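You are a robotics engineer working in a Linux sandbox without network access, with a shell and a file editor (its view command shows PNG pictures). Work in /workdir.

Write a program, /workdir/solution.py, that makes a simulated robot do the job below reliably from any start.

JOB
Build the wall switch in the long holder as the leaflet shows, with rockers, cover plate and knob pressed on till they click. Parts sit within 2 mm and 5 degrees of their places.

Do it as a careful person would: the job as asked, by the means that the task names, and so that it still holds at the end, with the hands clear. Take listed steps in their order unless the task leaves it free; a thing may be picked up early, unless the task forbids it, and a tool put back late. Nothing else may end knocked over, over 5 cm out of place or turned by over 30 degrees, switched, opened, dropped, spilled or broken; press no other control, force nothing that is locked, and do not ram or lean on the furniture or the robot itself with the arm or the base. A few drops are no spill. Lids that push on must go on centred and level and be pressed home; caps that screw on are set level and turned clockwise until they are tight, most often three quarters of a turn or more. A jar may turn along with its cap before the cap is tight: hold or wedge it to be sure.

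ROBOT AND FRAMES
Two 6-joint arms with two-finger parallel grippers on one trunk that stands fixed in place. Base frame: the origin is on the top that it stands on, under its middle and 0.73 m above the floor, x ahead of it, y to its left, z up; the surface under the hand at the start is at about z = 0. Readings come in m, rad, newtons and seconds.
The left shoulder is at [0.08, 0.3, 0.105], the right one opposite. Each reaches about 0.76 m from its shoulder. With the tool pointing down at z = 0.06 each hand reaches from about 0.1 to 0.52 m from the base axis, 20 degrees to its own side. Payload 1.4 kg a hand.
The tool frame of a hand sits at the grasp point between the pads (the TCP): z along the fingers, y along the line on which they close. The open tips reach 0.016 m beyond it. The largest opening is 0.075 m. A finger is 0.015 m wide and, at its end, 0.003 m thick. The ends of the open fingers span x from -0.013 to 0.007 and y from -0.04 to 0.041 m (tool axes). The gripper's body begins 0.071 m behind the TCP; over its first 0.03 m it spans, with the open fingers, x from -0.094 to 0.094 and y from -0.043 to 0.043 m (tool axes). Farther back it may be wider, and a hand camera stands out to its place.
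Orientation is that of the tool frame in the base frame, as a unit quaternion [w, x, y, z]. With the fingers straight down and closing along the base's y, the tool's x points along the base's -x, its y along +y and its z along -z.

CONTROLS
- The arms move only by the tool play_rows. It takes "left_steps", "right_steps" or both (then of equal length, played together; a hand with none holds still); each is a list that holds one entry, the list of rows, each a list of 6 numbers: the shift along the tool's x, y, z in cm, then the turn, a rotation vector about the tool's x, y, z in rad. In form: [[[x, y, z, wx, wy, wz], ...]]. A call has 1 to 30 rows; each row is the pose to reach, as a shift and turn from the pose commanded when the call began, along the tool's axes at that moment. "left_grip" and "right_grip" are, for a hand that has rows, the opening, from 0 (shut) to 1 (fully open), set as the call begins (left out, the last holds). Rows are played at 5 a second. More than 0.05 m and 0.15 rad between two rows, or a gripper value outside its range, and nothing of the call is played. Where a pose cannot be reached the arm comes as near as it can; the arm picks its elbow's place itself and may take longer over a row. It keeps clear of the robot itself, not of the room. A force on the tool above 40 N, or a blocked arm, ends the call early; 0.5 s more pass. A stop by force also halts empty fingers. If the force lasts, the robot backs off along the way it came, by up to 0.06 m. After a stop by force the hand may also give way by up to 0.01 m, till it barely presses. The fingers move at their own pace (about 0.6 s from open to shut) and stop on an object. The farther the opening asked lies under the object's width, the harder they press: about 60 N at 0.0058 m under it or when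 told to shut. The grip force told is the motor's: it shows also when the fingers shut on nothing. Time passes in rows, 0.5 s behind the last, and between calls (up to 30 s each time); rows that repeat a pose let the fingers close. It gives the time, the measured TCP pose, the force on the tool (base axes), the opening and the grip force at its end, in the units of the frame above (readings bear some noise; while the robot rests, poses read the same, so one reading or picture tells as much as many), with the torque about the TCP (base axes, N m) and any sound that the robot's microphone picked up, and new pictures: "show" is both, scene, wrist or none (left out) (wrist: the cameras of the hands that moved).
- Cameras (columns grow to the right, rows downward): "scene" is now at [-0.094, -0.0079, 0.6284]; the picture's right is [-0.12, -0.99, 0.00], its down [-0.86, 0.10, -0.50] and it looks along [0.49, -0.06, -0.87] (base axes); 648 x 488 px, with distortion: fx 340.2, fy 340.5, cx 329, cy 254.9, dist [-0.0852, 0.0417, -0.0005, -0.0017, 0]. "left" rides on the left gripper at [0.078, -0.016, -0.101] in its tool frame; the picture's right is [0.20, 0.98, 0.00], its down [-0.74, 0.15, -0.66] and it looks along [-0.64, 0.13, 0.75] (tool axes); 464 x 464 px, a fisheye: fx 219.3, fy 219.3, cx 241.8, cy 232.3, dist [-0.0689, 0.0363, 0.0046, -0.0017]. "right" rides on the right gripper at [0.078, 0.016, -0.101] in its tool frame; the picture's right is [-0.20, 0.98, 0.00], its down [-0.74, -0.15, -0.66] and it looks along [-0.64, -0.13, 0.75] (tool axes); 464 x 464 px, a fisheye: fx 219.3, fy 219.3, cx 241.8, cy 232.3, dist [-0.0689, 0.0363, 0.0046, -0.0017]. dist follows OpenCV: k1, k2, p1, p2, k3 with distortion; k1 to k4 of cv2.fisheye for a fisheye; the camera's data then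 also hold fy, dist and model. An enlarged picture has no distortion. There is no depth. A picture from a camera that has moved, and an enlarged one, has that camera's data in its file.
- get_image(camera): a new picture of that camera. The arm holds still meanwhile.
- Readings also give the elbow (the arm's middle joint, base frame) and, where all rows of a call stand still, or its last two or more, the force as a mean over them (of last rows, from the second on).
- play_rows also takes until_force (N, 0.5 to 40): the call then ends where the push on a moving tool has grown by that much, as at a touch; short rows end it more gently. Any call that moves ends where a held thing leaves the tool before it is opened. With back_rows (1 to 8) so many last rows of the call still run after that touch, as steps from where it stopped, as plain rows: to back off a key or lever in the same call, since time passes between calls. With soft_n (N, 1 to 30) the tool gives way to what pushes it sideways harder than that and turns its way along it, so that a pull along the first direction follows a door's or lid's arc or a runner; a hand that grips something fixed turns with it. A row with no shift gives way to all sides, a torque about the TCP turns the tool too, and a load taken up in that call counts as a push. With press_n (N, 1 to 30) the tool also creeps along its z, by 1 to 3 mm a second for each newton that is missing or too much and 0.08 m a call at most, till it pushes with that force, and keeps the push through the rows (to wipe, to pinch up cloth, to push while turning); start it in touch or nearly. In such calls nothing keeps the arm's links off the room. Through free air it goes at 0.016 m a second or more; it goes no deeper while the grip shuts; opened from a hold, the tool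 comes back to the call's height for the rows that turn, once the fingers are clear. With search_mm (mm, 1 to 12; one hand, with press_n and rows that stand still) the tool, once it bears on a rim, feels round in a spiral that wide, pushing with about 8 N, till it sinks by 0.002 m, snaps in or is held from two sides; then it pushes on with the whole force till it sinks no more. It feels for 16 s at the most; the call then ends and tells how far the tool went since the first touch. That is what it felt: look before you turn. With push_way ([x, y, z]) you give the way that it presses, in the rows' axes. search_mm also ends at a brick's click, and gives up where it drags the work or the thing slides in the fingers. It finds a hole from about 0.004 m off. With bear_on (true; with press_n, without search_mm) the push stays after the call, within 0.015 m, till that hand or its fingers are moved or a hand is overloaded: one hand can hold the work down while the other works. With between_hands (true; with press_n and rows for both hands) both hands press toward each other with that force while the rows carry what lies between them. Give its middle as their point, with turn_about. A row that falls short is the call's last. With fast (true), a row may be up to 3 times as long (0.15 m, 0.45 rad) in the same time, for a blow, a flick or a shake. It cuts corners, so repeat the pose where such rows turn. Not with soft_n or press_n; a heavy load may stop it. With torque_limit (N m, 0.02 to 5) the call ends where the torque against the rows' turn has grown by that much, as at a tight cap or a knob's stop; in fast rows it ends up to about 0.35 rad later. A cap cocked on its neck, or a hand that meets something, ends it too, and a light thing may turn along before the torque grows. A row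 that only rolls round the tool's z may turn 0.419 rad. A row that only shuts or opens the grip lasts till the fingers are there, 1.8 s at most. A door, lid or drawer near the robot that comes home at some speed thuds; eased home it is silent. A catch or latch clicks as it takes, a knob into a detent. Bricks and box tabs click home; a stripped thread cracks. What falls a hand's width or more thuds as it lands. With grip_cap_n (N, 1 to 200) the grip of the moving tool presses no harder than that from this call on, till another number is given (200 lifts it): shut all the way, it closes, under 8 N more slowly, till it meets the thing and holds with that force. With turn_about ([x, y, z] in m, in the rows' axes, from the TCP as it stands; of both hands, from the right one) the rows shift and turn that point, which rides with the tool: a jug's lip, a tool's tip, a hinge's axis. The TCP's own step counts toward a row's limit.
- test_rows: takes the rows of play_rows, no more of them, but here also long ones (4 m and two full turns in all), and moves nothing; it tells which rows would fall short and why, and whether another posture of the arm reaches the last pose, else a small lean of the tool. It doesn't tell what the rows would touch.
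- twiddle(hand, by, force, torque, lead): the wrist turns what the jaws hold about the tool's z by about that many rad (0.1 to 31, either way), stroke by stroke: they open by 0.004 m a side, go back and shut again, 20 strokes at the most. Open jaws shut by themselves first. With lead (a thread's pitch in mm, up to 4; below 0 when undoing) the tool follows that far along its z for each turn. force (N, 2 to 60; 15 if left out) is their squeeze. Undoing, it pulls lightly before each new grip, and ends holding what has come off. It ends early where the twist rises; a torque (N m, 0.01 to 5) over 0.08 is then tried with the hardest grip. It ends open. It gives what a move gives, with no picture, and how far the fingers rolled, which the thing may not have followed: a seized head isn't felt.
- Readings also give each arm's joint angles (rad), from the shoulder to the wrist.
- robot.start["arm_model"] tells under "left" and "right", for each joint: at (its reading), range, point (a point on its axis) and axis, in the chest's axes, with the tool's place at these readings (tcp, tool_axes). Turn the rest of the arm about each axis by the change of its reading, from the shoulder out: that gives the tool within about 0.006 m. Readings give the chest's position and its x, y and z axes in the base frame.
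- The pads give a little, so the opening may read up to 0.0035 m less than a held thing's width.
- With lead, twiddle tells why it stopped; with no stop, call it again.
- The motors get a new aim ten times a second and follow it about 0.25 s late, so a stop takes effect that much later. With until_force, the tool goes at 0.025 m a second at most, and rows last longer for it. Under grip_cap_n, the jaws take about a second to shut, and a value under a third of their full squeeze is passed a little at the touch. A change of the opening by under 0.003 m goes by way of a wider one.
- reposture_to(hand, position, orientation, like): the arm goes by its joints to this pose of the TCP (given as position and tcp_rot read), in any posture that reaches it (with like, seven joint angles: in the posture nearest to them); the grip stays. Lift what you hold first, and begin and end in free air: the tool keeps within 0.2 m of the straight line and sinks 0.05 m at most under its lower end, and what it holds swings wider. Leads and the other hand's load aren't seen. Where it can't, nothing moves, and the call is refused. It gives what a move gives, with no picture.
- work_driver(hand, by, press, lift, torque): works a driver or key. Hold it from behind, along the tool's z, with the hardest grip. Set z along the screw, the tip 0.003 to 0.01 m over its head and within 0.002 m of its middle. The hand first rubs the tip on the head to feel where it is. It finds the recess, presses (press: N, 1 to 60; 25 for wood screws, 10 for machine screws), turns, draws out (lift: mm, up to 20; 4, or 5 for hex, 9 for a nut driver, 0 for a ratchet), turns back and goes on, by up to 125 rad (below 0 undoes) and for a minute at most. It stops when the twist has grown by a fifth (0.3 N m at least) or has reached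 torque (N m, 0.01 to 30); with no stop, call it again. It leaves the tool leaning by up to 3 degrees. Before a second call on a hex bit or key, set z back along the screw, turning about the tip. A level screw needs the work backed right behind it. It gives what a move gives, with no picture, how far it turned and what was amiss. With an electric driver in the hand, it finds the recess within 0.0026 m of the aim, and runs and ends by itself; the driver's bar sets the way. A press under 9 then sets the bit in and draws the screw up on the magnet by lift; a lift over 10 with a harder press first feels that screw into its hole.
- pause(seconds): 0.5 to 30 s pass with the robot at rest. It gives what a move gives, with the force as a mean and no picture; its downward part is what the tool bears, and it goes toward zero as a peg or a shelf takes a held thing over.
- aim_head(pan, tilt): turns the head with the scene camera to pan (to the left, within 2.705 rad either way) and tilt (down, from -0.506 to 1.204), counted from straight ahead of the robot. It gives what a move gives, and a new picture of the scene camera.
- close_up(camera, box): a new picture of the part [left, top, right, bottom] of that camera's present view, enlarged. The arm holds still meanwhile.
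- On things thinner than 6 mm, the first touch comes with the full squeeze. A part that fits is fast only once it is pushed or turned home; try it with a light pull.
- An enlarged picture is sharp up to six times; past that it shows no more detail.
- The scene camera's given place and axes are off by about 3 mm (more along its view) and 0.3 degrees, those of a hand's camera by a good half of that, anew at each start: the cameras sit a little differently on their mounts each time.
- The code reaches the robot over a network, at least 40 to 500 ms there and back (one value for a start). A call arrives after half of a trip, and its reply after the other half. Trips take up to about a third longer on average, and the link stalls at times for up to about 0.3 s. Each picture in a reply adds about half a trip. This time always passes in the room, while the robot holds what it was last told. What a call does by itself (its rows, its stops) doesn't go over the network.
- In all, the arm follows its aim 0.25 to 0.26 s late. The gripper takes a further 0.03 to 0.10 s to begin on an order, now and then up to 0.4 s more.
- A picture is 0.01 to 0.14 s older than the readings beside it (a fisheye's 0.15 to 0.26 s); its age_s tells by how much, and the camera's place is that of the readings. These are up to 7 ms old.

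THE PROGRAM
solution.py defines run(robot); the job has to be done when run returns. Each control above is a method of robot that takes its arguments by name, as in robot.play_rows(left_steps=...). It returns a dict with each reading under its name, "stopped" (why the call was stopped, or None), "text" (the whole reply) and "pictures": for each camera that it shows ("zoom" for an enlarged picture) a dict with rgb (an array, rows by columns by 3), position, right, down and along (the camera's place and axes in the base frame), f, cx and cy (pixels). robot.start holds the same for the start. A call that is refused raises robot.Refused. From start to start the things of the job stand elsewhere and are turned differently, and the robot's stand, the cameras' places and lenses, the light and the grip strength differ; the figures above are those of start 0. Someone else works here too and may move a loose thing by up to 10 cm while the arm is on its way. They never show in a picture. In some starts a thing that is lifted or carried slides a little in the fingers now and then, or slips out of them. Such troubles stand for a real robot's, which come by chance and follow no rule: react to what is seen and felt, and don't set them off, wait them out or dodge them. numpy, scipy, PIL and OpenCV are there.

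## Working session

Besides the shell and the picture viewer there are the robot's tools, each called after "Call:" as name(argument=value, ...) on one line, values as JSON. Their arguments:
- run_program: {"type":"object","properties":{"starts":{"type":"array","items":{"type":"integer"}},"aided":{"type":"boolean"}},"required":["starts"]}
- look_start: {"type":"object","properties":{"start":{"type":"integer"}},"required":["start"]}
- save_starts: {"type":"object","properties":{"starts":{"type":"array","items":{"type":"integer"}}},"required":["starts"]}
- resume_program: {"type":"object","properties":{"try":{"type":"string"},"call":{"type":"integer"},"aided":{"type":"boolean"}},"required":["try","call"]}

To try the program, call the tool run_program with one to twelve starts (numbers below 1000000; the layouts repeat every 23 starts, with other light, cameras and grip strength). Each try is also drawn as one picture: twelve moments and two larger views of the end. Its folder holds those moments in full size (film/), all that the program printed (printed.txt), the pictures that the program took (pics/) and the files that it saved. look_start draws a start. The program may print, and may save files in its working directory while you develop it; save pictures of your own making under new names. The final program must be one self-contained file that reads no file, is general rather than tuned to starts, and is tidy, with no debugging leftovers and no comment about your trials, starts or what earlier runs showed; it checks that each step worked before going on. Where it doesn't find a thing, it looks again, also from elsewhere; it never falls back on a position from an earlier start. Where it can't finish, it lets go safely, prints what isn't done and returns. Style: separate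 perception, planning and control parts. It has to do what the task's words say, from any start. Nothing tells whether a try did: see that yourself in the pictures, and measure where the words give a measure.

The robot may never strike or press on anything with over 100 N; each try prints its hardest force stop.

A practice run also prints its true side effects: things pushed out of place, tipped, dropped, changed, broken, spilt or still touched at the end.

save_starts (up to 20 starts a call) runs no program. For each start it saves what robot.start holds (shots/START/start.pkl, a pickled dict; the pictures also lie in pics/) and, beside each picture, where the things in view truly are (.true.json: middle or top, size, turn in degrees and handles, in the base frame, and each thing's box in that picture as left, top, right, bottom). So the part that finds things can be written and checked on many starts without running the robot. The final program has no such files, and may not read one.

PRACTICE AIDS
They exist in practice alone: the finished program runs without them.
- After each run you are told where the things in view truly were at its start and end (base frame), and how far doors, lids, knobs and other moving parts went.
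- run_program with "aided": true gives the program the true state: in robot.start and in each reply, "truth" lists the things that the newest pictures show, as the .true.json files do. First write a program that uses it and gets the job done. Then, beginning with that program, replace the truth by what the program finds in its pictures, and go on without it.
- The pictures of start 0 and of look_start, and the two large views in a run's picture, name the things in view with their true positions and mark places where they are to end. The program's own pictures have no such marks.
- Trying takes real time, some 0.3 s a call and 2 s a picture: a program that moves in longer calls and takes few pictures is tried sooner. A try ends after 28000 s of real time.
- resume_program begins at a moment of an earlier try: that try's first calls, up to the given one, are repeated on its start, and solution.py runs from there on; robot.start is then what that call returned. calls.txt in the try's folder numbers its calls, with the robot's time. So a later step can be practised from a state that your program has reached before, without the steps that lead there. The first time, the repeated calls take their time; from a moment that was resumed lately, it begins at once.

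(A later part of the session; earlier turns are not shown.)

```bash
cd /workdir; cat src/30_view.py src/40_detect.py
```

```text
# ======================================================================================
# Perception
# ======================================================================================

class View:
    """One picture with its lens and the camera's pose."""

    def __init__(self, picture):
        self.rgb = np.ascontiguousarray(picture["rgb"])
        self.height, self.width = self.rgb.shape[:2]
        left, _, right = np.linalg.svd(np.array([picture[k] for k in ("right", "down", "along")], float).T)
        self.pose = rigid(left @ right, picture["position"])
        self.focal = np.array([picture["f"], picture.get("fy", picture["f"])], float)
        self.centre = np.array([picture["cx"], picture["cy"]], float)
        self.model = picture.get("model")
        self.dist = picture.get("dist")
        self.tone = cv2.GaussianBlur(self.rgb.astype(np.float32), (0, 0), 0.7)

    def pixels(self, points):
        """Where points given in the camera's axes show."""
        points = np.asarray(points, float)
        side, depth = points[..., :2], points[..., 2:]
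        if self.model == "fisheye":
            angle = np.arctan2(np.linalg.norm(side, axis=-1, keepdims=True), depth)
            bend = sum(k * np.minimum(angle, 1.5) ** (2 * n + 2) for n, k in enumerate(self.dist))
            plane = unit(side) * angle * (1 + bend)
        else:
            plane = side / np.maximum(depth, 1e-3)
            if self.dist is not None:
                k1, k2, p1, p2, k3 = self.dist
                x, y = plane[..., :1], plane[..., 1:]
                r2 = np.minimum(x * x + y * y, 4.0)
                plane = plane * (1 + k1 * r2 + k2 * r2 ** 2 + k3 * r2 ** 3) + np.concatenate(
                    [2 * p1 * x * y + p2 * (r2 + 2 * x * x), p1 * (r2 + 2 * y * y) + 2 * p2 * x * y], -1)
        return plane * self.focal + self.centre

    def shows(self, pixels, border=2.0):
        """Which of these pixel positions lie in the picture."""
        size = np.array([self.width - 1, self.height - 1])
        inside = ((pixels >= border) & (pixels <= size - border)).all(axis=-1)
        if self.model == "fisheye":
            inside &= np.linalg.norm(pixels - self.centre, axis=-1) < self.width / 2 - border
        return inside

    @staticmethod
    def lookup(image, pixels):
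        """The image's values at a two-dimensional array of pixel positions."""
        return cv2.remap(image, pixels.astype(np.float32), None, cv2.INTER_LINEAR,
                         borderMode=cv2.BORDER_REPLICATE)

    def edges_across(self, pixels, normals, reach):
        """Offsets and strengths of the edges met along each normal within a reach in pixels."""
        steps = np.arange(-reach - 2, reach + 3)
        line = pixels[:, None] + steps[None, :, None] * normals[:, None]
        aside = 1.5 * (normals[:, ::-1] * (1, -1))[:, None]
        before, on, after = (self.lookup(self.tone, line + k * aside) for k in (-1, 0, 1))
        profile = (before + on + after) / 3
        slope = np.linalg.norm(profile[:, 2:] - profile[:, :-2], axis=2) / 2
        level = profile[:, 2:-2] + 30
        contrast = np.linalg.norm((profile[:, 3:-1] - profile[:, 1:-3]) / level, axis=2) / 2
        askew = np.linalg.norm((after - before)[:, 2:-2] / level, axis=2) / 3
        low, mid, high = slope[:, :-2], slope[:, 1:-1], slope[:, 2:]
        peak = (mid > low) & (mid >= high) & self.shows(line[:, 2:-2], 1.0)
        offsets = steps[2:-2] + 0.5 * (high - low) / np.maximum(2 * mid - low - high, 1e-6) * peak
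        return offsets, np.maximum(contrast - 1.2 * askew - 0.006, 0) * peak


@dataclass
class Trace:
    """The samples of a shape that a view shows."""
    index: np.ndarray
    places: np.ndarray
    weights: np.ndarray
    pixels: np.ndarray
    normals: np.ndarray
    share: float


@dataclass
class Fit:
    """A shape's pose in the camera's axes, how sure it is, and how well the picture bears it out."""
    pose: np.ndarray
    information: np.ndarray
    support: float
    share: float


def trace(view, shape, pose, screens=()):
    """Projects a shape at a pose in the camera's axes; screens are (solid, margin) in those axes."""
    places, directions, weights = shape.seen_from(inverse(pose)[:3, 3])
    index = np.flatnonzero(weights > 0)
    points = carry(pose, places[index])
    pixels = view.pixels(points)
    keep = view.shows(pixels) & (points[:, 2] > 0.01)
    for solid, margin in screens:
        keep &= ~solid.hides(np.zeros(3), points, margin)
    index, points, pixels = index[keep], points[keep], pixels[keep]
    along = unit(view.pixels(points + 0.2 * MM * directions[index] @ pose[:3, :3].T) - pixels)
    return Trace(index, places[index], weights[index], pixels, along[:, ::-1] * (1, -1),
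                 weights[index].sum() / max(weights.sum(), 1e-9))


def sensitivity(view, pose, traced):
    """How each sample moves along its normal, in pixels, with the six offsets of the pose."""
    points = carry(pose, traced.places)
    step = 0.01 * MM
    pull = np.stack([((view.pixels(points + step * axis) - traced.pixels) * traced.normals).sum(1) / step
                     for axis in pose[:3, :3].T], axis=1)
    return np.hstack([pull, np.cross(traced.places, pull)])


def match_edges(view, traced, blur):
    """For each sample the offset to the edge that it most likely belongs to, and the belief in it."""
    offsets, strengths = view.edges_across(traced.pixels, traced.normals, int(2.5 * blur + 1.5))
    likeness = strengths * np.exp(-0.5 * (offsets / blur) ** 2)
    total = likeness.sum(1)
    return (likeness * offsets).sum(1) / (total + 1e-9), total / (total + 0.012)


def fit_shape(view, shape, expected, sureness, start=None, screens=(), blurs=(4, 3, 2, 1.5, 1.2, 1, 1, 1), slop=0.0):
    """Fits a shape's edges to a picture, given an expected pose and that pose's information matrix.

    The slop is how much larger or smaller the thing may look without being any nearer or farther.
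    """
    pose = expected if start is None else start
    information = np.zeros((6, 6))
    for blur in blurs:
        traced = trace(view, shape, pose, screens)
        if len(traced.index) < 8:
            return Fit(pose, np.zeros((6, 6)), 0.0, 0.0)
        misses, belief = match_edges(view, traced, blur)
        rates = sensitivity(view, pose, traced)
        weights = traced.weights * belief / (2.0 * blur) ** 2
        spokes = traced.places - traced.places.mean(axis=0)
        swell = slop * (rates[:, :3] * spokes).sum(1) / np.linalg.norm(spokes, axis=1).mean()
        weighted = weights[:, None] * (rates - np.outer(swell, (weights * swell) @ rates) / (1 + weights @ swell ** 2))
        information = weighted.T @ rates
        drift = offset_of(inverse(expected) @ pose)
        pose = nudged(pose, np.linalg.solve(information + sureness, weighted.T @ misses - sureness @ drift))
    return Fit(pose, information, *support_of(view, shape, pose, screens))


def support_of(view, shape, pose, screens=()):
    """The share of the shape's shown edges that the picture has too, and the share that is shown."""
    traced = trace(view, shape, pose, screens)
    if len(traced.index) < 8:
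        return 0.0, 0.0
    offsets, strengths = view.edges_across(traced.pixels, traced.normals, 3)
    slack = np.clip(0.3 * MM * view.focal[0] / np.linalg.norm(carry(pose, traced.places), axis=1), 1.0, 2.5)
    best = (strengths * (np.abs(offsets) < slack[:, None])).max(axis=1)
    return float(np.average(np.minimum(best / 0.012, 1.0), weights=traced.weights)), traced.share


def sureness_of(shift, height, tilt, yaw):
    """The information matrix of a pose with these spreads."""
    return np.diag(1.0 / np.array([shift, shift, height, tilt, tilt, yaw]) ** 2)


def edge_field(tone, spread=1.0):
    """Edge directions as complex numbers of doubled angle, near 1 in size on a clear edge."""
    gx = cv2.Sobel(tone, cv2.CV_32F, 1, 0, scale=1 / 8) / (tone + 30)
    gy = cv2.Sobel(tone, cv2.CV_32F, 0, 1, scale=1 / 8) / (tone + 30)
    xx, yy, xy = (gx * gx).sum(2), (gy * gy).sum(2), (gx * gy).sum(2)
    energy = xx + yy
    level = 0.5 * energy + 0.5 * cv2.dilate(energy, np.ones((3, 3), np.uint8)) + 0.03 ** 2
    return (cv2.GaussianBlur((xx - yy) / level, (0, 0), spread)
            + 1j * cv2.GaussianBlur(2 * xy / level, (0, 0), spread)).astype(np.complex64)


class Matcher:
    """Slides edge templates over an edge field."""

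    def __init__(self, edges, margin):
        self.size = tuple(fft.next_fast_len(n + margin) for n in edges.shape)
        self.spectrum = fft.fft2(edges, self.size)

    def scores(self, pixels, normals, weights):
        """The template's score for each shift, as rows by columns; negative shifts wrap round."""
        template = np.zeros(self.size, np.complex64)
        columns, rows = np.rint(pixels).astype(int).T
        np.add.at(template, (rows % self.size[0], columns % self.size[1]),
                  weights / weights.sum() * (normals[:, 0] + 1j * normals[:, 1]) ** 2)
        return fft.ifft2(self.spectrum * np.conj(fft.fft2(template))).real


def peaks_of(scores, count, radius, least):
    """(score, row, column) of the best local maxima."""
    scores = np.ascontiguousarray(scores, np.float32)
    tops = (scores >= cv2.dilate(scores, np.ones((2 * radius + 1,) * 2, np.uint8))) & (scores > least)
    return sorted(((scores[r, c], r, c) for r, c in zip(*np.nonzero(tops))), reverse=True)[:count]


def seek_shape(view, shape, expected, sureness, reach, screens=(), variants=((0,) * 6,), tries=3, slop=0.0):
    """Fits a shape that may lie up to a reach aside from where it is expected."""
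    distance = np.linalg.norm(expected[:3, 3])
    scale = view.focal[0] / distance
    shrink = int(np.clip(round(0.7 * MM * scale), 1, 4))
    span = int(reach * scale / shrink) + 1
    tone = cv2.resize(view.tone, None, fx=1 / shrink, fy=1 / shrink, interpolation=cv2.INTER_AREA)
    matcher = Matcher(edge_field(tone), 2 * span)
    shifts = np.arange(-span, span + 1)
    guesses = []
    for variant in variants:
        pose = nudged(expected, variant)
        traced = trace(view, shape, pose, screens)
        if len(traced.index) < 8:
            continue
        scores = matcher.scores((traced.pixels + 0.5) / shrink - 0.5, traced.normals, traced.weights)
        middle = carry(pose, np.average(traced.places, axis=0, weights=traced.weights))
        rates = np.stack([view.pixels(middle + MM * axis) - view.pixels(middle) for axis in np.eye(3)], 1) / MM
        for score, row, column in peaks_of(scores[np.ix_(shifts, shifts)], 2, 2, 0.02):
            move = np.linalg.pinv(rates) @ (shrink * shifts[[column, row]])
            guesses.append((score, rigid(shift=move) @ pose))
    guesses.sort(key=lambda guess: -guess[0])
    blurs = (1.8 * shrink, 1.5 * shrink, 1.2 * shrink, max(shrink, 1.2), max(0.7 * shrink, 1.2), 1.2, 1, 1, 1)
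    fits = [fit_shape(view, shape, expected, sureness, start, screens, blurs, slop)
            for start in [pose for _, pose in guesses[:tries]] + [expected]]
    return max(fits, key=lambda fit: fit.support * min(1.0, fit.share / max(fits[-1].share, 1e-3) + 0.2))
@dataclass(eq=False)
class Sighting:
    """A part found lying on the bench."""
    kind: Kind
    pose: np.ndarray
    support: float
    failed_grasps: list = field(default_factory=list)


LYING = sureness_of(10 * MM, 2 * MM, 0.5 * DEG, 10 * DEG)


def grounded(view, seen):
    """The level pose on the bench that lies on the line of sight to a pose in the camera's axes."""
    pose, eye = view.pose @ seen, view.pose[:3, 3]
    return flat(*(eye + (pose[:3, 3] - eye) * eye[2] / (eye[2] - pose[2, 3])), yaw_of(pose))


def colour_at(view, pose, patch_mm, height_mm):
    """Median colour of a level patch, mirrored into all four quarters of a part posed in the camera's axes."""
    xs, ys = (np.outer((-1, 1), np.linspace(*patch_mm[k:k + 2], 4)).ravel() for k in (0, 2))
    points = np.array([(x, y, height_mm) for x in xs for y in ys]) * MM
    return np.median(view.lookup(view.tone, view.pixels(carry(pose, points))[None])[0], axis=0) + 4


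def colour_fits(view, kind, pose):
    red, green, blue = colour_at(view, pose, kind.patch_mm, kind.face_mm)
    values = (np.log(red / green), np.log(red / blue), green)
    return all(low <= value <= high for value, (low, high) in zip(values, astuple(kind.tint)))


class TopView:
    """A picture redrawn as seen from straight above, in which top faces keep their outlines."""

    HEIGHT = 13 * MM

    def __init__(self, view, middle, half, cell):
        self.view, self.cell = view, cell
        ticks = np.arange(-half, half, cell)
        grid = np.stack(np.meshgrid(middle[0] + ticks, middle[1] + ticks), axis=-1)
        pixels = view.pixels(carry(inverse(view.pose), np.insert(grid, 2, self.HEIGHT, axis=2)))
        shown = view.shows(pixels)
        x, y, width, height = cv2.boundingRect(shown.astype(np.uint8))
        crop = np.s_[y:y + max(height, 2), x:x + max(width, 2)]
        self.grid, self.shown = grid[crop], shown[crop]
        per_cell = cell * view.focal[0] / np.linalg.norm(view.pose[:3, 3] - (*middle[:2], 0))
        tone = view.lookup(cv2.GaussianBlur(view.tone, (0, 0), max(0.3, 0.45 * per_cell)), pixels[crop])
        self.matcher = Matcher(edge_field(tone, 0.8) * self.shown, 24)

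    def guesses(self, kind, count, least):
        """Level poses at which a kind's top face may lie, the likeliest first."""
        eye, face = self.view.pose[:3, 3], kind.face_mm * MM
        places, directions, weights = kind.shape.seen_from(100 * UP)
        top = (weights > 0.2) & (np.abs(places[:, 2] - face) < 3.5 * MM)
        growth = (eye[2] - self.HEIGHT) / (eye[2] - face)
        yaws = [0.0] if kind.round else np.arange(0, np.pi, 2.2 * self.cell / kind.radius)
        rows, columns = self.shown.shape
        best, best_yaw = np.zeros((rows, columns), np.float32), np.zeros((rows, columns))
        for yaw in yaws:
            turn = flat(yaw=yaw)[:2, :2].T
            scores = self.matcher.scores(places[top, :2] @ turn * growth / self.cell,
                                         unit(directions[top, 1::-1] * (1, -1)) @ turn, weights[top])
            better = scores[:rows, :columns] > best
            best[better], best_yaw[better] = scores[:rows, :columns][better], yaw
        return [flat(*(eye[:2] + (self.grid[r, c] - eye[:2]) / growth), 0, best_yaw[r, c])
                for _, r, c in peaks_of(best * self.shown, count, 3, least)]


def find_parts(view, kinds, middle, half, screens=(), least=0.7):
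    """The parts of these kinds that a picture shows standing on the bench within a square."""
    to_camera = inverse(view.pose)
    tops, found = {}, []
    for kind in kinds:
        cell = 2 * MM if kind.large else 0.9 * MM
        if cell not in tops:
            tops[cell] = TopView(view, middle, half, cell)
        guesses = [to_camera @ guess for guess in tops[cell].guesses(kind, 40, 0.07)]
        guesses = [guess for guess in guesses if colour_fits(view, kind, guess)][:25 if kind.large else 10]
        for guess in guesses + [guess @ flat(yaw=np.pi) for guess in guesses if kind.righted]:
            blur = max(1.5, 1.2 * cell * view.focal[0] / np.linalg.norm(guess[:3, 3]))
            fit = fit_shape(view, kind.shape, guess, LYING, screens=screens, blurs=np.geomspace(blur, 0.9, 6))
            if fit.support > least and fit.share > 0.75 and colour_fits(view, kind, fit.pose):
                found.append(Sighting(kind, grounded(view, fit.pose), fit.support * fit.share ** 0.3))
    return distinct(found)


def overlap(first, second):
    """Whether two sightings claim the same spot."""
    return any((np.abs(carry(inverse(a.pose), b.pose[:3, 3])[:2]) < a.kind.size[:2] / 2 + 3 * MM).all()
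               for a, b in ((first, second), (second, first)))


def distinct(sightings):
    """Of sightings that claim the same spot, keeps the best."""
    kept = []
    for sighting in sorted(sightings, key=lambda s: -s.support - 4 * s.kind.upright.radius):
        if not any(overlap(sighting, other) for other in kept):
            kept.append(sighting)
    return kept
```

```bash
cd /workdir; cat src/45_estimate.py src/50_kinematics.py src/55_steps.py
```

```text
def transfer(pose):
    """The matrix that restates six small offsets, given in a pose's axes, in the axes it is given in."""
    turn = pose[:3, :3]
    return np.block([[turn, np.cross(pose[:3, 3], turn.T).T], [np.zeros((3, 3)), turn]])


def spread_of(shift, height, tilt, yaw):
    """The covariance of a pose with these spreads."""
    return np.diag(np.array([shift, shift, height, tilt, tilt, yaw]) ** 2)


class ReadingError:
    """A Kalman filter for how far a hand truly lies from where its motors read it.

    Each joint has a lasting offset, one that changes with the posture and one that changes
    with every move; a last shift stands for the scene camera's own error.
    """

    SPREADS = np.concatenate([[0.02, 0.02, 0.03, 0.05, 0.05, 0.05], [0.005, 0.006, 0.008, 0.012, 0.012, 0.012],
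                              [0.001, 0.001, 0.001, 0.003, 0.003, 0.004], [0.003, 0.003, 0.002]])
    TRAVELS = np.repeat([np.inf, 1.5, 0.02, np.inf], [6, 6, 6, 3])

    def __init__(self, linkage, angles):
        self.linkage, self.angles = linkage, angles
        self.state = np.zeros(len(self.SPREADS))
        self.covariance = np.diag(self.SPREADS ** 2)
        shift = self.effect(angles)[:3]
        gain = self.covariance @ shift.T @ np.linalg.inv(shift @ self.covariance @ shift.T + np.eye(3) * 0.007 ** 2)
        self.covariance -= gain @ shift @ self.covariance

    def effect(self, angles):
        rates = self.linkage.rates(angles)
        tool = self.linkage.forward(angles)[0]
        return np.hstack([rates, rates, rates, np.vstack([tool[:3, :3].T, np.zeros((3, 3))])])

    def offset(self, angles):
        """The true tool pose's offset from the read one."""
        return self.effect(angles) @ (self.state * self.fading(angles))

    def as_read(self, tool):
        """What the motors will read when the tool truly has this pose."""
        angles = self.linkage.angles_for(nudged(tool, -self.offset(self.angles)))
        return tool @ inverse(nudged(np.eye(4), self.offset(self.angles if angles is None else angles)))

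    def fading(self, angles):
        return np.exp(-np.linalg.norm(angles - self.angles) / self.TRAVELS)

    def follow(self, angles):
        fading = self.fading(angles) * np.exp(-0.003 / self.TRAVELS)
        self.state *= fading
        self.covariance = self.covariance * np.outer(fading, fading) + np.diag(self.SPREADS ** 2 * (1 - fading ** 2))
        self.angles = angles

    def loosen(self):
        """Allows for the give of the joints under a push."""
        self.covariance += np.diag((4 * self.SPREADS * (self.TRAVELS < 0.1)) ** 2)

    def spread_at(self, tool_in_thing):
        """How unsure the hand's pose makes a thing's seen pose, in the thing's axes."""
        effect = transfer(tool_in_thing) @ self.effect(self.angles)
        return effect @ self.covariance @ effect.T

    def correct(self, tool_in_thing, surprise, before, after):
        """Takes in that a thing was seen off by a surprise, whose spread fell from before to after."""
        gain = self.covariance @ (transfer(tool_in_thing) @ self.effect(self.angles)).T @ np.linalg.inv(before)
        self.state -= gain @ surprise
        self.covariance -= gain @ (before - after) @ gain.T
# ======================================================================================
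# Planning
# ======================================================================================

def downward(x, y, z, heading):
    """A tool pose with the fingers straight down and the camera's side toward a heading."""
    return flat(x, y, z, heading) @ rigid((np.pi, 0, 0))


class Linkage:
    """An arm's kinematics: a turning foot, three pitch joints, a wrist swing and a roll."""

    JOINTS = [0, 1, 3, 4, 5, 6]
    MOTOR_OFFSET = 0.068    # the middle of the swing joint's motor stands out so far from the wrist

    def __init__(self, model, chest):
        self.rest = np.array(model["at"])[self.JOINTS]
        self.limits = np.array(model["range"])[self.JOINTS]
        self.points = carry(chest, np.array(model["point"])[self.JOINTS])
        self.axes = unit(np.array(model["axis"])[self.JOINTS]) @ chest[:3, :3].T
        axes = Rotation.from_matrix(np.array(model["tool_axes"])).as_matrix()
        tools = [chest @ rigid(turn, model["tcp"]) for turn in (axes, axes.T)]
        self.tool = max(tools, key=lambda tool: abs(tool[:3, 2] @ self.axes[5]))
        self.foot, shoulder, elbow, knuckle = self.points[:4]
        wrist = self.points[5] + self.axes[5] * ((self.points[4] - self.points[5]) @ self.axes[5])
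        self.wrist_in_tool = carry(inverse(self.tool), wrist)
        self.points[4] = wrist + self.MOTOR_OFFSET * unit(self.points[4] - wrist)
        self.shoulder = np.array([np.linalg.norm((shoulder - self.foot)[:2]), shoulder[2]])
        self.lengths = np.linalg.norm(np.diff([shoulder, elbow, knuckle, wrist], axis=0), axis=1)
        self.side = np.sign(self.axes[0, 2])
        self.zero = np.zeros(6)
        self.zero = self.rest - self.angles_for(self.tool)

    def forward(self, angles):
        """The tool's pose, and a point on and the direction of each joint's axis."""
        motion, points, axes = np.eye(4), [], []
        for point, axis, change in zip(self.points, self.axes, angles - self.rest):
            points.append(carry(motion, point))
            axes.append(motion[:3, :3] @ axis)
            turn = rigid(axis * change)[:3, :3]
            motion = motion @ rigid(turn, point - turn @ point)
        return motion @ self.tool, np.array(points), np.array(axes)

    def rates(self, angles):
        """How the tool moves, along and about its own axes, with each joint."""
        tool, points, axes = self.forward(angles)
        return np.vstack([(np.cross(axes, tool[:3, 3] - points) @ tool[:3, :3]).T, (axes @ tool[:3, :3]).T])

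    def angles_for(self, tool):
        """The elbow-up joint angles for a tool pose, or None where the arm is too short."""
        wrist = carry(tool, self.wrist_in_tool)
        out = wrist - self.foot
        bearing = np.arctan2(out[1], out[0])
        x_axis, _, z_axis = (flat(yaw=-bearing) @ tool)[:3, :3].T
        pitch = np.pi + np.arctan2(-z_axis[0], -z_axis[2])
        swing_axis = np.array([np.cos(pitch), 0, -np.sin(pitch)])
        roll = np.arctan2(np.linalg.det([swing_axis, x_axis, z_axis]), swing_axis @ x_axis)
        upper, fore, neck = self.lengths
        span = (np.hypot(*out[:2]), wrist[2]) - self.shoulder - neck * np.array([np.sin(pitch), np.cos(pitch)])
        cosine = (span @ span - upper ** 2 - fore ** 2) / (2 * upper * fore)
        if abs(cosine) > 1:
            return None
        bend = np.arccos(cosine)
        lean = np.arctan2(*span) - np.arctan2(fore * np.sin(bend), upper + fore * cosine)
        return self.zero + (self.side * bearing, lean, bend, pitch - lean - bend,
                            -self.side * np.arcsin(z_axis[1]), self.side * roll)

    def slack(self, tool):
        """How far the tightest joint stays from its end, or the elbow from straight; negative if beyond."""
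        angles = self.angles_for(tool)
        if angles is None:
            return -1.0
        return min((angles - self.limits[:, 0]).min(), (self.limits[:, 1] - angles).min(),
                   0.5 * (angles[2] - self.zero[2] - 0.2))

    def eased(self, tool):
        """A tool pose, leant in or out as little as keeps the joints off their ends."""
        axis = np.cross(UP, unit((tool[:3, 3] - self.foot) * (1, 1, 0)))
        leant = (rigid(rigid(axis * lean * DEG)[:3, :3] @ tool[:3, :3], tool[:3, 3])
                 for lean in sorted(range(-45, 46), key=abs))
        return next((pose for pose in leant if self.slack(pose) > 0.005), tool)
@dataclass(eq=False)
class Seat:
    """One step of the leaflet: a kind of part, and its place on the part that takes it."""
    kind: Kind
    base: object                # the seat of the part that takes it
    x_mm: float
    z_mm: float
    pose: np.ndarray = None     # where the part sits, once it is in

    @property
    def place(self):
        return self.base.pose @ flat(self.x_mm * MM, 0, self.z_mm * MM)

    @property
    def stack(self):
        """The seats from the holder up to this one."""
        return (self.base.stack if self.base else []) + [self]


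def is_home(miss):
    """Whether a part that is six numbers off its place counts as sitting in it."""
    return np.abs(miss[:3]).max() < 1.6 * MM and np.abs(miss[3:]).max() < 4 * DEG


def leaflet_steps(holder_pose):
    """The holder and then the thirteen parts in the leaflet's order; x runs right as seen from the label."""
    holder = Seat(HOLDER, None, 0, 0, holder_pose)
    frame = Seat(FRAME, holder, 0, 11)
    modules = [Seat(kind, frame, (bay - 1.5) * BAY_PITCH, 3) for bay, kind in enumerate((BODY, BODY, BODY, DIMMER))]
    sliders = [Seat(SLIDER, body, 0, 14) for body in modules[:3]]
    rockers = [Seat(kind, slider, 0, 5) for kind, slider in zip((RED_ROCKER, WHITE_ROCKER, WHITE_ROCKER), sliders)]
    return [holder, frame, *modules, *sliders, *rockers, Seat(COVER, frame, 0, 12), Seat(KNOB, modules[3], 0, 20)]


class Bench:
    """What is known to stand on the bench.  Its constants are in the holder's axes."""

    WORK_AREA = np.array([(-0.46, -0.34), (0.45, 0.28)])
    KEEP_OUT = {"wall": ((-2, 0.42, -1), (2, 1, 2)), "sill": ((-0.16, 0.36, 0.18), (2, 1, 0.34)),
                "shelf": ((-2, -2, -1), (-0.64, 1, 2)), "other kit": ((0.53, -0.2, 0), (2, 1, 0.11)),
                "other leaflet": ((0.5, 0.19, 0), (2, 1, 0.28))}

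    def __init__(self, holder, leaflet):
        self.holder, self.leaflet = holder, leaflet
        self.seats = leaflet_steps(holder)
        self.loose = []
        self.furniture = [Solid(box_corners(*box)).moved(holder) for box in self.KEEP_OUT.values()]
        self.board = LEAFLET.solids[0].moved(leaflet)

    @property
    def filled(self):
        return [seat for seat in self.seats if seat.pose is not None]

    @property
    def empty(self):
        return [seat for seat in self.seats if seat.pose is None]

    @property
    def assembly(self):
        """The solids of the holder and of the parts in it."""
        return [solid for seat in self.filled for solid in seat.kind.solids(seat.pose)]

    @property
    def missing(self):
        """The kinds of which fewer parts have been found than are still to be fitted."""
        needed, found = [seat.kind for seat in self.empty], [part.kind.upright for part in self.loose]
        return [kind for kind in dict.fromkeys(needed) if found.count(kind) < needed.count(kind)]

    def stock(self, kind):
        """The loose parts of a kind to choose from: one that lies on the work, else the clearest sightings."""
        parts = sorted((part for part in self.loose if part.kind.upright is kind), key=lambda part: -part.support)
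        return [part for part in parts if part.pose[2, 3] > 5 * MM] or parts[:[s.kind for s in self.empty].count(kind)]

    def covers(self, point, margin=0.0):
        """Whether a point lies in the work area, grown by a margin."""
        spot = carry(inverse(self.holder), (*point[:2], 0))[:2]
        return (spot > self.WORK_AREA[0] - margin).all() and (spot < self.WORK_AREA[1] + margin).all()

    def note(self, sightings):
        """Takes in parts that were seen; they replace what was thought to lie there."""
        taken = Obstacles([self.board, *HOLDER.solids(self.holder)])
        fresh = [part for part in distinct(sightings) if self.covers(part.pose[:3, 3])
                 and taken.clearance(balls_of([part.pose[:3, 3] + 5 * MM * UP], 0)) > 0]
        for old, new in itertools.product(self.loose, fresh):
            if old.kind is new.kind and apart(old.pose, new.pose) < 10 * MM:
                new.failed_grasps = old.failed_grasps
        self.loose = fresh + [old for old in self.loose if not any(overlap(old, new) for new in fresh)]

    def solids(self, without=()):
        """Everything that an arm has to keep clear of, but for the given parts and seats."""
        things = [thing for thing in self.loose + self.filled if thing not in without]
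        return [*self.furniture, self.board.grown(6 * MM),
                *(solid for thing in things for solid in thing.kind.solids(thing.pose))]
```

```bash
cd /workdir; cat src/57_plan.py
```

```text
def grasp_of(kind, turn, lean=0.0, cant=0.0, along=0.0):
    """The tool's pose in a part's axes: turned, leaning toward the camera's side, canted aside, shifted along it."""
    tips = kind.tips_mm * MM + 5 * MM * abs(np.sin(lean))
    tilt = rigid((cant, 0, 0)) @ rigid((0, -lean, 0))
    return flat(yaw=turn) @ downward(along, 0, tips, 0) @ tilt @ rigid(shift=(1.5 * MM, 0, -TIP))


def grasps_of(kind, turns, tilts, shares=(0,)):
    """Grasps, shifted by shares of the part's length, with their costs: upright ones in the middle cost least."""
    grasps = []
    for turn, (lean, cant), share in itertools.product(np.arange(12) * 30 * DEG if kind.round else turns, tilts, shares):
        length = kind.size[:2] @ np.abs([np.cos(turn), np.sin(turn)])
        cost = abs(lean) / (20 * DEG) + (lean / (18 * DEG)) ** 2 + abs(cant) / (5 * DEG) + 7 * abs(share)
        if share == 0 or length > 35 * MM:
            grasps.append((grasp_of(kind, turn, lean, cant, share * length), cost))
    return grasps


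def lean_of(grasp):
    return np.arctan2(-grasp[2, 0], -grasp[2, 2])


def width_of(kind, grasp):
    return kind.size[np.argmax(np.abs(grasp[:3, 1]))]


def limb(start, end, radius):
    """A solid round a stretch."""
    rays = unit([ray for ray in itertools.product((-1, 0, 1), repeat=3) if np.count_nonzero(ray) == 2])
    return Solid(np.vstack([start + 1.25 * radius * rays, end + 1.25 * radius * rays]))


@dataclass
class Leg:
    """One arm's errand: a part, how it is gripped, and its turn in its seat or else its spot on the bench."""
    arm: object
    part: Sighting
    grasp: np.ndarray
    opening: float
    cost: float
    turn: np.ndarray = None
    spot: np.ndarray = None


class Planner:
    """Chooses arms, grasps and routes."""

    TRAVEL_TIPS = 85 * MM
    MARGINS = np.array([(20, 20, 15), (12, 12, 9), (5, 5, 9), (2, 2, 2)]) * MM
    DETOURS = list(itertools.product((0, 0.35, 0.7), (0.38, 0.32, 0.27, 0.24, 0.21, 0.18), (0, 0.15)))
    FITTING_TILTS = np.array([(lean, 0) for lean in (0, 8, 16, 22)]) * DEG
    RELAY_TILTS = np.array(list(itertools.product((0, 12, -12, 22, -22, 32, -32, 42),
                                                  (0, 7, -7, 13, -13, 20, -20)))) * DEG
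    RELAY_COST = 3.5
    LEANS = (-35 * DEG, 45 * DEG)    # beyond these the fingers' backs or the camera would meet the bench
    POLE = [limb(np.array([0.005, 0, -0.04]), np.array([0.005, 0, -0.02]), 0.06),
            limb(np.array([0.005, 0, 0]), np.array([-0.17, 0, 0.6]), 0.03),
            Solid(box_corners((-0.036, -0.036, 0), (0.036, 0.036, 0.115)))]
    FLOOR = Solid(box_corners((-2, -2, -1), (2, 2, -6 * MM)))

    def __init__(self, bench, arms):
        self.bench, self.arms = bench, arms
        feet = [arm.linkage.foot * (1, 1, 0) for arm in arms]
        self.stand = [*self.POLE, *(Solid(foot + box_corners((-0.037, -0.104, -0.01), (0.037, 0.104, 0.071)))
                                    for foot in feet)]
        self.body = Obstacles(self.stand)
        self.rest_poses, self.resting = {}, {}
        for arm in arms:
            self.rest_poses[arm] = self.rest_pose(arm)
            self.resting[arm] = arm.limbs(arm.linkage.angles_for(self.rest_poses[arm]), 0.05)

    def obstacles(self, arm, without=(), also=()):
        others = [solid for other, solids in self.resting.items() if other is not arm for solid in solids]
        return Obstacles([*self.bench.solids(without), *others, *also])

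    def gaps(self, arm, tool, opening, obstacles, load=()):
        """How far a hand with its load and forearm stays from its own upper arm, the stand and the obstacles."""
        angles = arm.linkage.angles_for(tool)
        if angles is None:
            return -np.ones(3)
        foot, shoulder, elbow, knuckle, motor = arm.linkage.forward(angles)[1][:5]
        hand = hand_balls(opening, arm.mount[:3, 3], load)
        hand[:, :3] = carry(tool, hand[:, :3])
        balls = np.vstack([hand, balls_of(motor, 0.045), balls_of(np.linspace(elbow, knuckle, 5), 0.05)])
        upper_arm = np.vstack([np.linspace(foot * (1, 1, 0), shoulder, 4), np.linspace(shoulder, elbow, 8)])
        own = (cdist(hand[:, :3], upper_arm).min(axis=1) - hand[:, 3]).min() - 0.046
        return np.array([own, self.body.clearance(balls), obstacles.clearance(balls)])

    def strain(self, arm, tool, rise, opening, obstacles):
        """The cost of working at a tool pose and up to a rise above it; infinite where the arm cannot."""
        if arm.linkage.slack(tool) < -0.1:
            return np.inf
        read = arm.error.as_read(tool)
        slack = min(arm.linkage.slack(read), arm.linkage.slack(raised(read, rise)))
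        if slack < 0.05 or (gaps := self.gaps(arm, tool, opening, obstacles)).min() < -1 * MM:
            return np.inf
        body = min(*gaps[:2], *self.gaps(arm, read, opening, obstacles)[:2],
                   *self.gaps(arm, self.aloft(arm, tool), opening, obstacles))
        if body < 1 * MM:
            return np.inf
        cramp = max(0.0, 1 - gaps[2] / (5 * MM), 1 - body / (18 * MM), 2 - body / (5 * MM))
        return 15 * max(0.0, 0.18 - slack) + 4 * cramp

    def pickups(self, arm, part, grasps, count):
        """The few easiest legs that an arm can begin with one of these (grasp, cost), the easiest first."""
        obstacles = self.obstacles(arm, [part])
        legs = []
        for grasp, cost in sorted(grasps, key=lambda pair: pair[1]):
            if sum(leg.cost <= cost for leg in legs) >= count:
                break
            cost += 4 * sum(side == arm.side and np.allclose(grasp, tried, atol=likeness)
                            for side, tried in part.failed_grasps for likeness in (0.01, 0.25))
            options = []
            for gap, extra in ((8 * MM, 0.0), (4.5 * MM, 1.0)):
                opening = min(WIDEST, width_of(part.kind, grasp) + 2 * gap)
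                scrapes = carry(grasp, [(0, side * opening / 2, TIP) for side in (-1, 1)])[:, 2].min() < 0.9 * MM
                strain = np.inf if scrapes else self.strain(arm, part.pose @ grasp, 40 * MM, opening, obstacles)
                options.append(Leg(arm, part, grasp, opening, cost + extra + strain))
            legs.append(min(options, key=cost_of))
        return sorted((leg for leg in legs if leg.cost < np.inf), key=cost_of)[:count]

    def seat_strain(self, leg, seat, grasp):
        """The cost of working at a seat with a grasp given in the seat's axes."""
        obstacles = self.obstacles(leg.arm, [leg.part, *self.bench.filled])
        return self.strain(leg.arm, seat.place @ grasp, (seat.kind.entry_mm + 32) * MM, leg.opening, obstacles)

    def fitting(self, arm, part, seat):
        """The easiest leg that takes a part straight to its seat, or None."""
        legs, grasps = [], grasps_of(part.kind, (0, np.pi), self.FITTING_TILTS)
        for leg, heading in itertools.product(self.pickups(arm, part, grasps, len(grasps)), (0, np.pi)):
            turn = flat(yaw=heading - yaw_of(leg.grasp))
            legs.append(replace(leg, turn=turn, cost=leg.cost + self.seat_strain(leg, seat, turn @ leg.grasp)))
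        return min((leg for leg in legs if leg.cost < np.inf), key=cost_of, default=None)

    def righting(self, arm, part):
        """The easiest leg that takes a tipped part with the hand leaning so that it can turn it back, or None."""
        grasps = []
        for turn, lean in itertools.product((0, np.pi), np.linspace(*self.LEANS, 9)):
            grasp = grasp_of(part.kind, turn, lean)
            needed = lean_of(inverse(part.kind.righted_axes) @ grasp)
            short = abs(needed - np.clip(needed, *self.LEANS))
            grasps += [(grasp, short / (12 * DEG))] if short < 30 * DEG else []
        return next(iter(self.pickups(arm, part, grasps, 1)), None)

    def onward(self, part, seat):
        """For each arm that has one, the leg that fits an upright part or turns a tipped one."""
        legs = [self.righting(arm, part) if part.kind.righted else self.fitting(arm, part, seat) for arm in self.arms]
        return [leg for leg in legs if leg]

    def free_spots(self, part, near):
        """Level poses with room for a part and the fingers, those nearest to a point first."""
        obstacles = self.obstacles(None, [part], self.stand)
        half = part.kind.size[:2] / 2
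        footprint = [(x, y, 2 * MM) for x in np.linspace(-half[0], half[0], 9 if part.kind.large else 3)
                     for y in np.linspace(-half[1], half[1], 4)]
        spots = [spot for spot in itertools.product(np.arange(0.06, 0.55, 0.02), np.arange(-0.44, 0.45, 0.02))
                 if self.bench.covers(spot, -30 * MM - part.kind.radius)]
        spots.sort(key=lambda spot: np.linalg.norm(spot - near[:2]))
        for room in (22 * MM, 12 * MM):
            for spot, yaw in itertools.product(spots, np.arange(12) * 30 * DEG):
                pose = flat(*spot, 0, yaw)
                if obstacles.clearance(balls_of(carry(pose, footprint), 0)) > room:
                    yield pose

    def setting_down(self, leg, spot):
        """A leg completed by setting its part down on a spot."""
        obstacles = self.obstacles(leg.arm, [leg.part], [self.FLOOR])
        strain = self.strain(leg.arm, spot @ leg.grasp, 40 * MM, leg.opening, obstacles)
        return replace(leg, spot=spot, cost=leg.cost + strain)

    def parking_for(self, arm):
        """Where an arm can put down the part that it holds: level if the hand can lean so far, else on one edge."""
        part = Sighting(arm.held, arm.tool @ arm.hold, 1.0)
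        near = 0.55 * self.bench.holder[:3, 3] + 0.45 * arm.linkage.foot
        spots = list(itertools.islice(self.free_spots(part, near), 800))
        lean, tips = lean_of(inverse(arm.hold)), flat(z=TIP)
        for share in (1, 0.85, 0.5, 0):
            short = lean - share * np.clip(lean, *self.LEANS)
            grasp = inverse(arm.hold) @ tips @ rigid((0, short, 0)) @ inverse(tips)
            leg = Leg(arm, part, grasp, min(WIDEST, arm.opening + 12 * MM), 0.0)
            leg = min((self.setting_down(replace(leg, cost=rank / 400), spot) for rank, spot in enumerate(spots)),
                      key=cost_of)
            if leg.cost < np.inf:
                place = leg.spot @ grasp @ arm.hold
                return raised(place, -carry(place, part.kind.corners)[:, 2].min())
        raise Setback(f"there is no room to put the {part.kind.name} down")

    def relay(self, part, seat):
        """The easiest leg that moves a part to a spot from which it can be fitted, or None."""
        turns = np.arange(0, 360, 180 if part.kind.large else 90) * DEG
        grasps = grasps_of(part.kind, turns, self.RELAY_TILTS, (0, -0.3, 0.3))
        pickups = [leg for arm in self.arms for leg in self.pickups(arm, part, grasps, 5)]
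        between = np.mean([arm.linkage.foot for arm in self.arms], axis=0) + (0.17, 0, 0)
        legs = []
        for spot in itertools.islice(self.free_spots(part, between), 1200 if pickups else 0):
            onward = min(map(cost_of, self.onward(Sighting(part.kind, spot, 1.0), seat)), default=np.inf)
            if onward < self.RELAY_COST:
                leg = min((self.setting_down(leg, spot) for leg in pickups), key=cost_of)
                if leg.cost < np.inf:
                    legs.append(replace(leg, cost=leg.cost + onward + self.RELAY_COST))
            if len(legs) >= 18:
                break
        return min(legs, key=cost_of, default=None)

    def next_leg(self, seat):
        """The leg that best brings a part nearer to a seat, or None."""
        parts = self.bench.stock(seat.kind)
        legs = [leg for part in parts for leg in self.onward(part, seat)]
        if all(leg.cost > self.RELAY_COST for leg in legs):
            legs += [leg for part in parts if (leg := self.relay(part, seat))]
        return min(legs, key=cost_of, default=None)

    @staticmethod
    def drawn_in(arm, tool, radius, least=0.0):
        """A tool pose shifted till the wrist is within a radius of the arm's foot, and no nearer than the least."""
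        out = (carry(tool, arm.linkage.wrist_in_tool) - arm.linkage.foot) * (1, 1, 0)
        return rigid(shift=unit(out) * min(max(np.linalg.norm(out), least), radius) - out) @ tool

    def aloft(self, arm, tool):
        """The pose at travelling height over a tool pose, drawn in where the arm is too short."""
        tool = raised(tool, max(0.0, self.TRAVEL_TIPS - carry(tool, (0, 0, TIP))[2]))
        options = [tool, *(self.drawn_in(arm, tool, radius) for radius in np.arange(0.56, 0.36, -0.01))]
        return next((option for option in options if arm.slack(option) > 0.04), arm.linkage.eased(tool))

    @staticmethod
    def sweep(arm, first, last):
        """Tool poses after the first up to the last, with the joints turning evenly and the height held."""
        start, end = arm.linkage.angles_for(first), arm.linkage.angles_for(last)
        if start is None or end is None:
            return [last]
        poses = []
        for share in np.linspace(0, 1, int(np.abs(end - start).max() / 0.13) + 2)[1:-1]:
            tool = arm.linkage.forward(start + share * (end - start))[0]
            poses.append(raised(tool, first[2, 3] + share * (last[2, 3] - first[2, 3]) - tool[2, 3]))
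        return poses + [last]

    def stations(self, arm, ends):
        """Poses by way of which a route may lead: its ends raised, drawn in and swung toward the front."""
        foot = rigid(shift=arm.linkage.foot)
        for (swing, radius, height), end in itertools.product(self.DETOURS, ends):
            x, y, _ = carry(inverse(foot) @ end, arm.linkage.wrist_in_tool)
            inner = self.drawn_in(arm, raised_to(end, height), radius, least=0.25)
            yield arm.linkage.eased(foot @ flat(yaw=-swing * np.arctan2(y, x)) @ inverse(foot) @ inner)

    def route(self, arm, goal, margins):
        """Tool poses that lead up, across and down to a goal with a margin for each gap, or None.

        Where an end has less room than that, the route has to gain room as it leaves that end.
        """
        others = [solid for other in self.arms if other is not arm for solid in other.limbs(other.angles, 0.05)]
        obstacles = self.obstacles(arm, also=others)
        ends = self.aloft(arm, arm.tool), self.aloft(arm, goal)
        end_gaps = [self.gaps(arm, end, WIDEST, obstacles, arm.load) for end in ends]

        def clear(pose):
            near = [gaps - 2 * MM + margins * np.linalg.norm(pose[:3, 3] - end[:3, 3]) / (0.8, 0.16, 0.12)
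                    for end, gaps in zip(ends, end_gaps)]
            return (self.gaps(arm, pose, WIDEST, obstacles, arm.load) > np.min([margins, *near], axis=0)).all()

        def reach(paths, station):
            onward = ((path, self.sweep(arm, path[-1], station)) for path in paths)
            return next((path + poses for path, poses in onward if all(map(clear, poses))), None)

        trees = [[[end]] for end in ends]
        for station in filter(clear, itertools.chain(ends[1:], self.stations(arm, ends))):
            out, back = paths = [reach(tree, station) for tree in trees]
            if out and back:
                return [*out, *back[-2::-1], goal]
            for tree, path in zip(trees, paths):
                tree += [path] if path else []
        return None

    @staticmethod
    def high_pose(arm, bearing, radius, height):
        spot = arm.linkage.foot[:2] + radius * np.array([np.cos(bearing), np.sin(bearing)])
        return downward(*spot, height, bearing + np.pi)

    def attainable(self, arm, tools):
        """Those of these high poses that an arm can get to with room to spare."""
        obstacles = self.obstacles(arm)
        return (tool for tool in tools if arm.slack(tool) > 0.03
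                and self.gaps(arm, tool, WIDEST, obstacles).min() > 14 * MM and self.route(arm, tool, self.MARGINS[1]))

    def lookouts(self, arm, bearings, radius):
        """High poses round an arm's foot; the bearings count in degrees, outward from straight ahead."""
        outward = DEG * np.sign(arm.linkage.foot[1])
        return self.attainable(arm, [self.high_pose(arm, bearing * outward, radius, 0.15) for bearing in bearings])

    def facing(self, arm, point):
        """A high pose from which a hand's camera sees a point on the bench."""
        out = (point - arm.linkage.foot)[:2]
        bearing, radius = np.arctan2(out[1], out[0]), min(np.linalg.norm(out) + 0.03, 0.42)
        tools = [self.high_pose(arm, bearing + aside * DEG, radius - back, 0.11)
                 for aside in (0, -12, 12, -24, 24) for back in (0, 0.03, 0.06, 0.1, 0.15)]
        return next(self.attainable(arm, tools), arm.tool)

    def rest_pose(self, arm):
        """Where an arm waits, out of the other's way and of the scene camera's view."""
        wide = self.lookouts(arm, (80, 60, 100, 40, 20), 0.2)
        tucked = self.lookouts(arm, (80, 60, 40, 20, 10, 0, -10, -20, -30, -45), 0.125)
        return next(itertools.chain(wide, tucked), arm.tool)


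def cost_of(leg):
    return leg.cost
```

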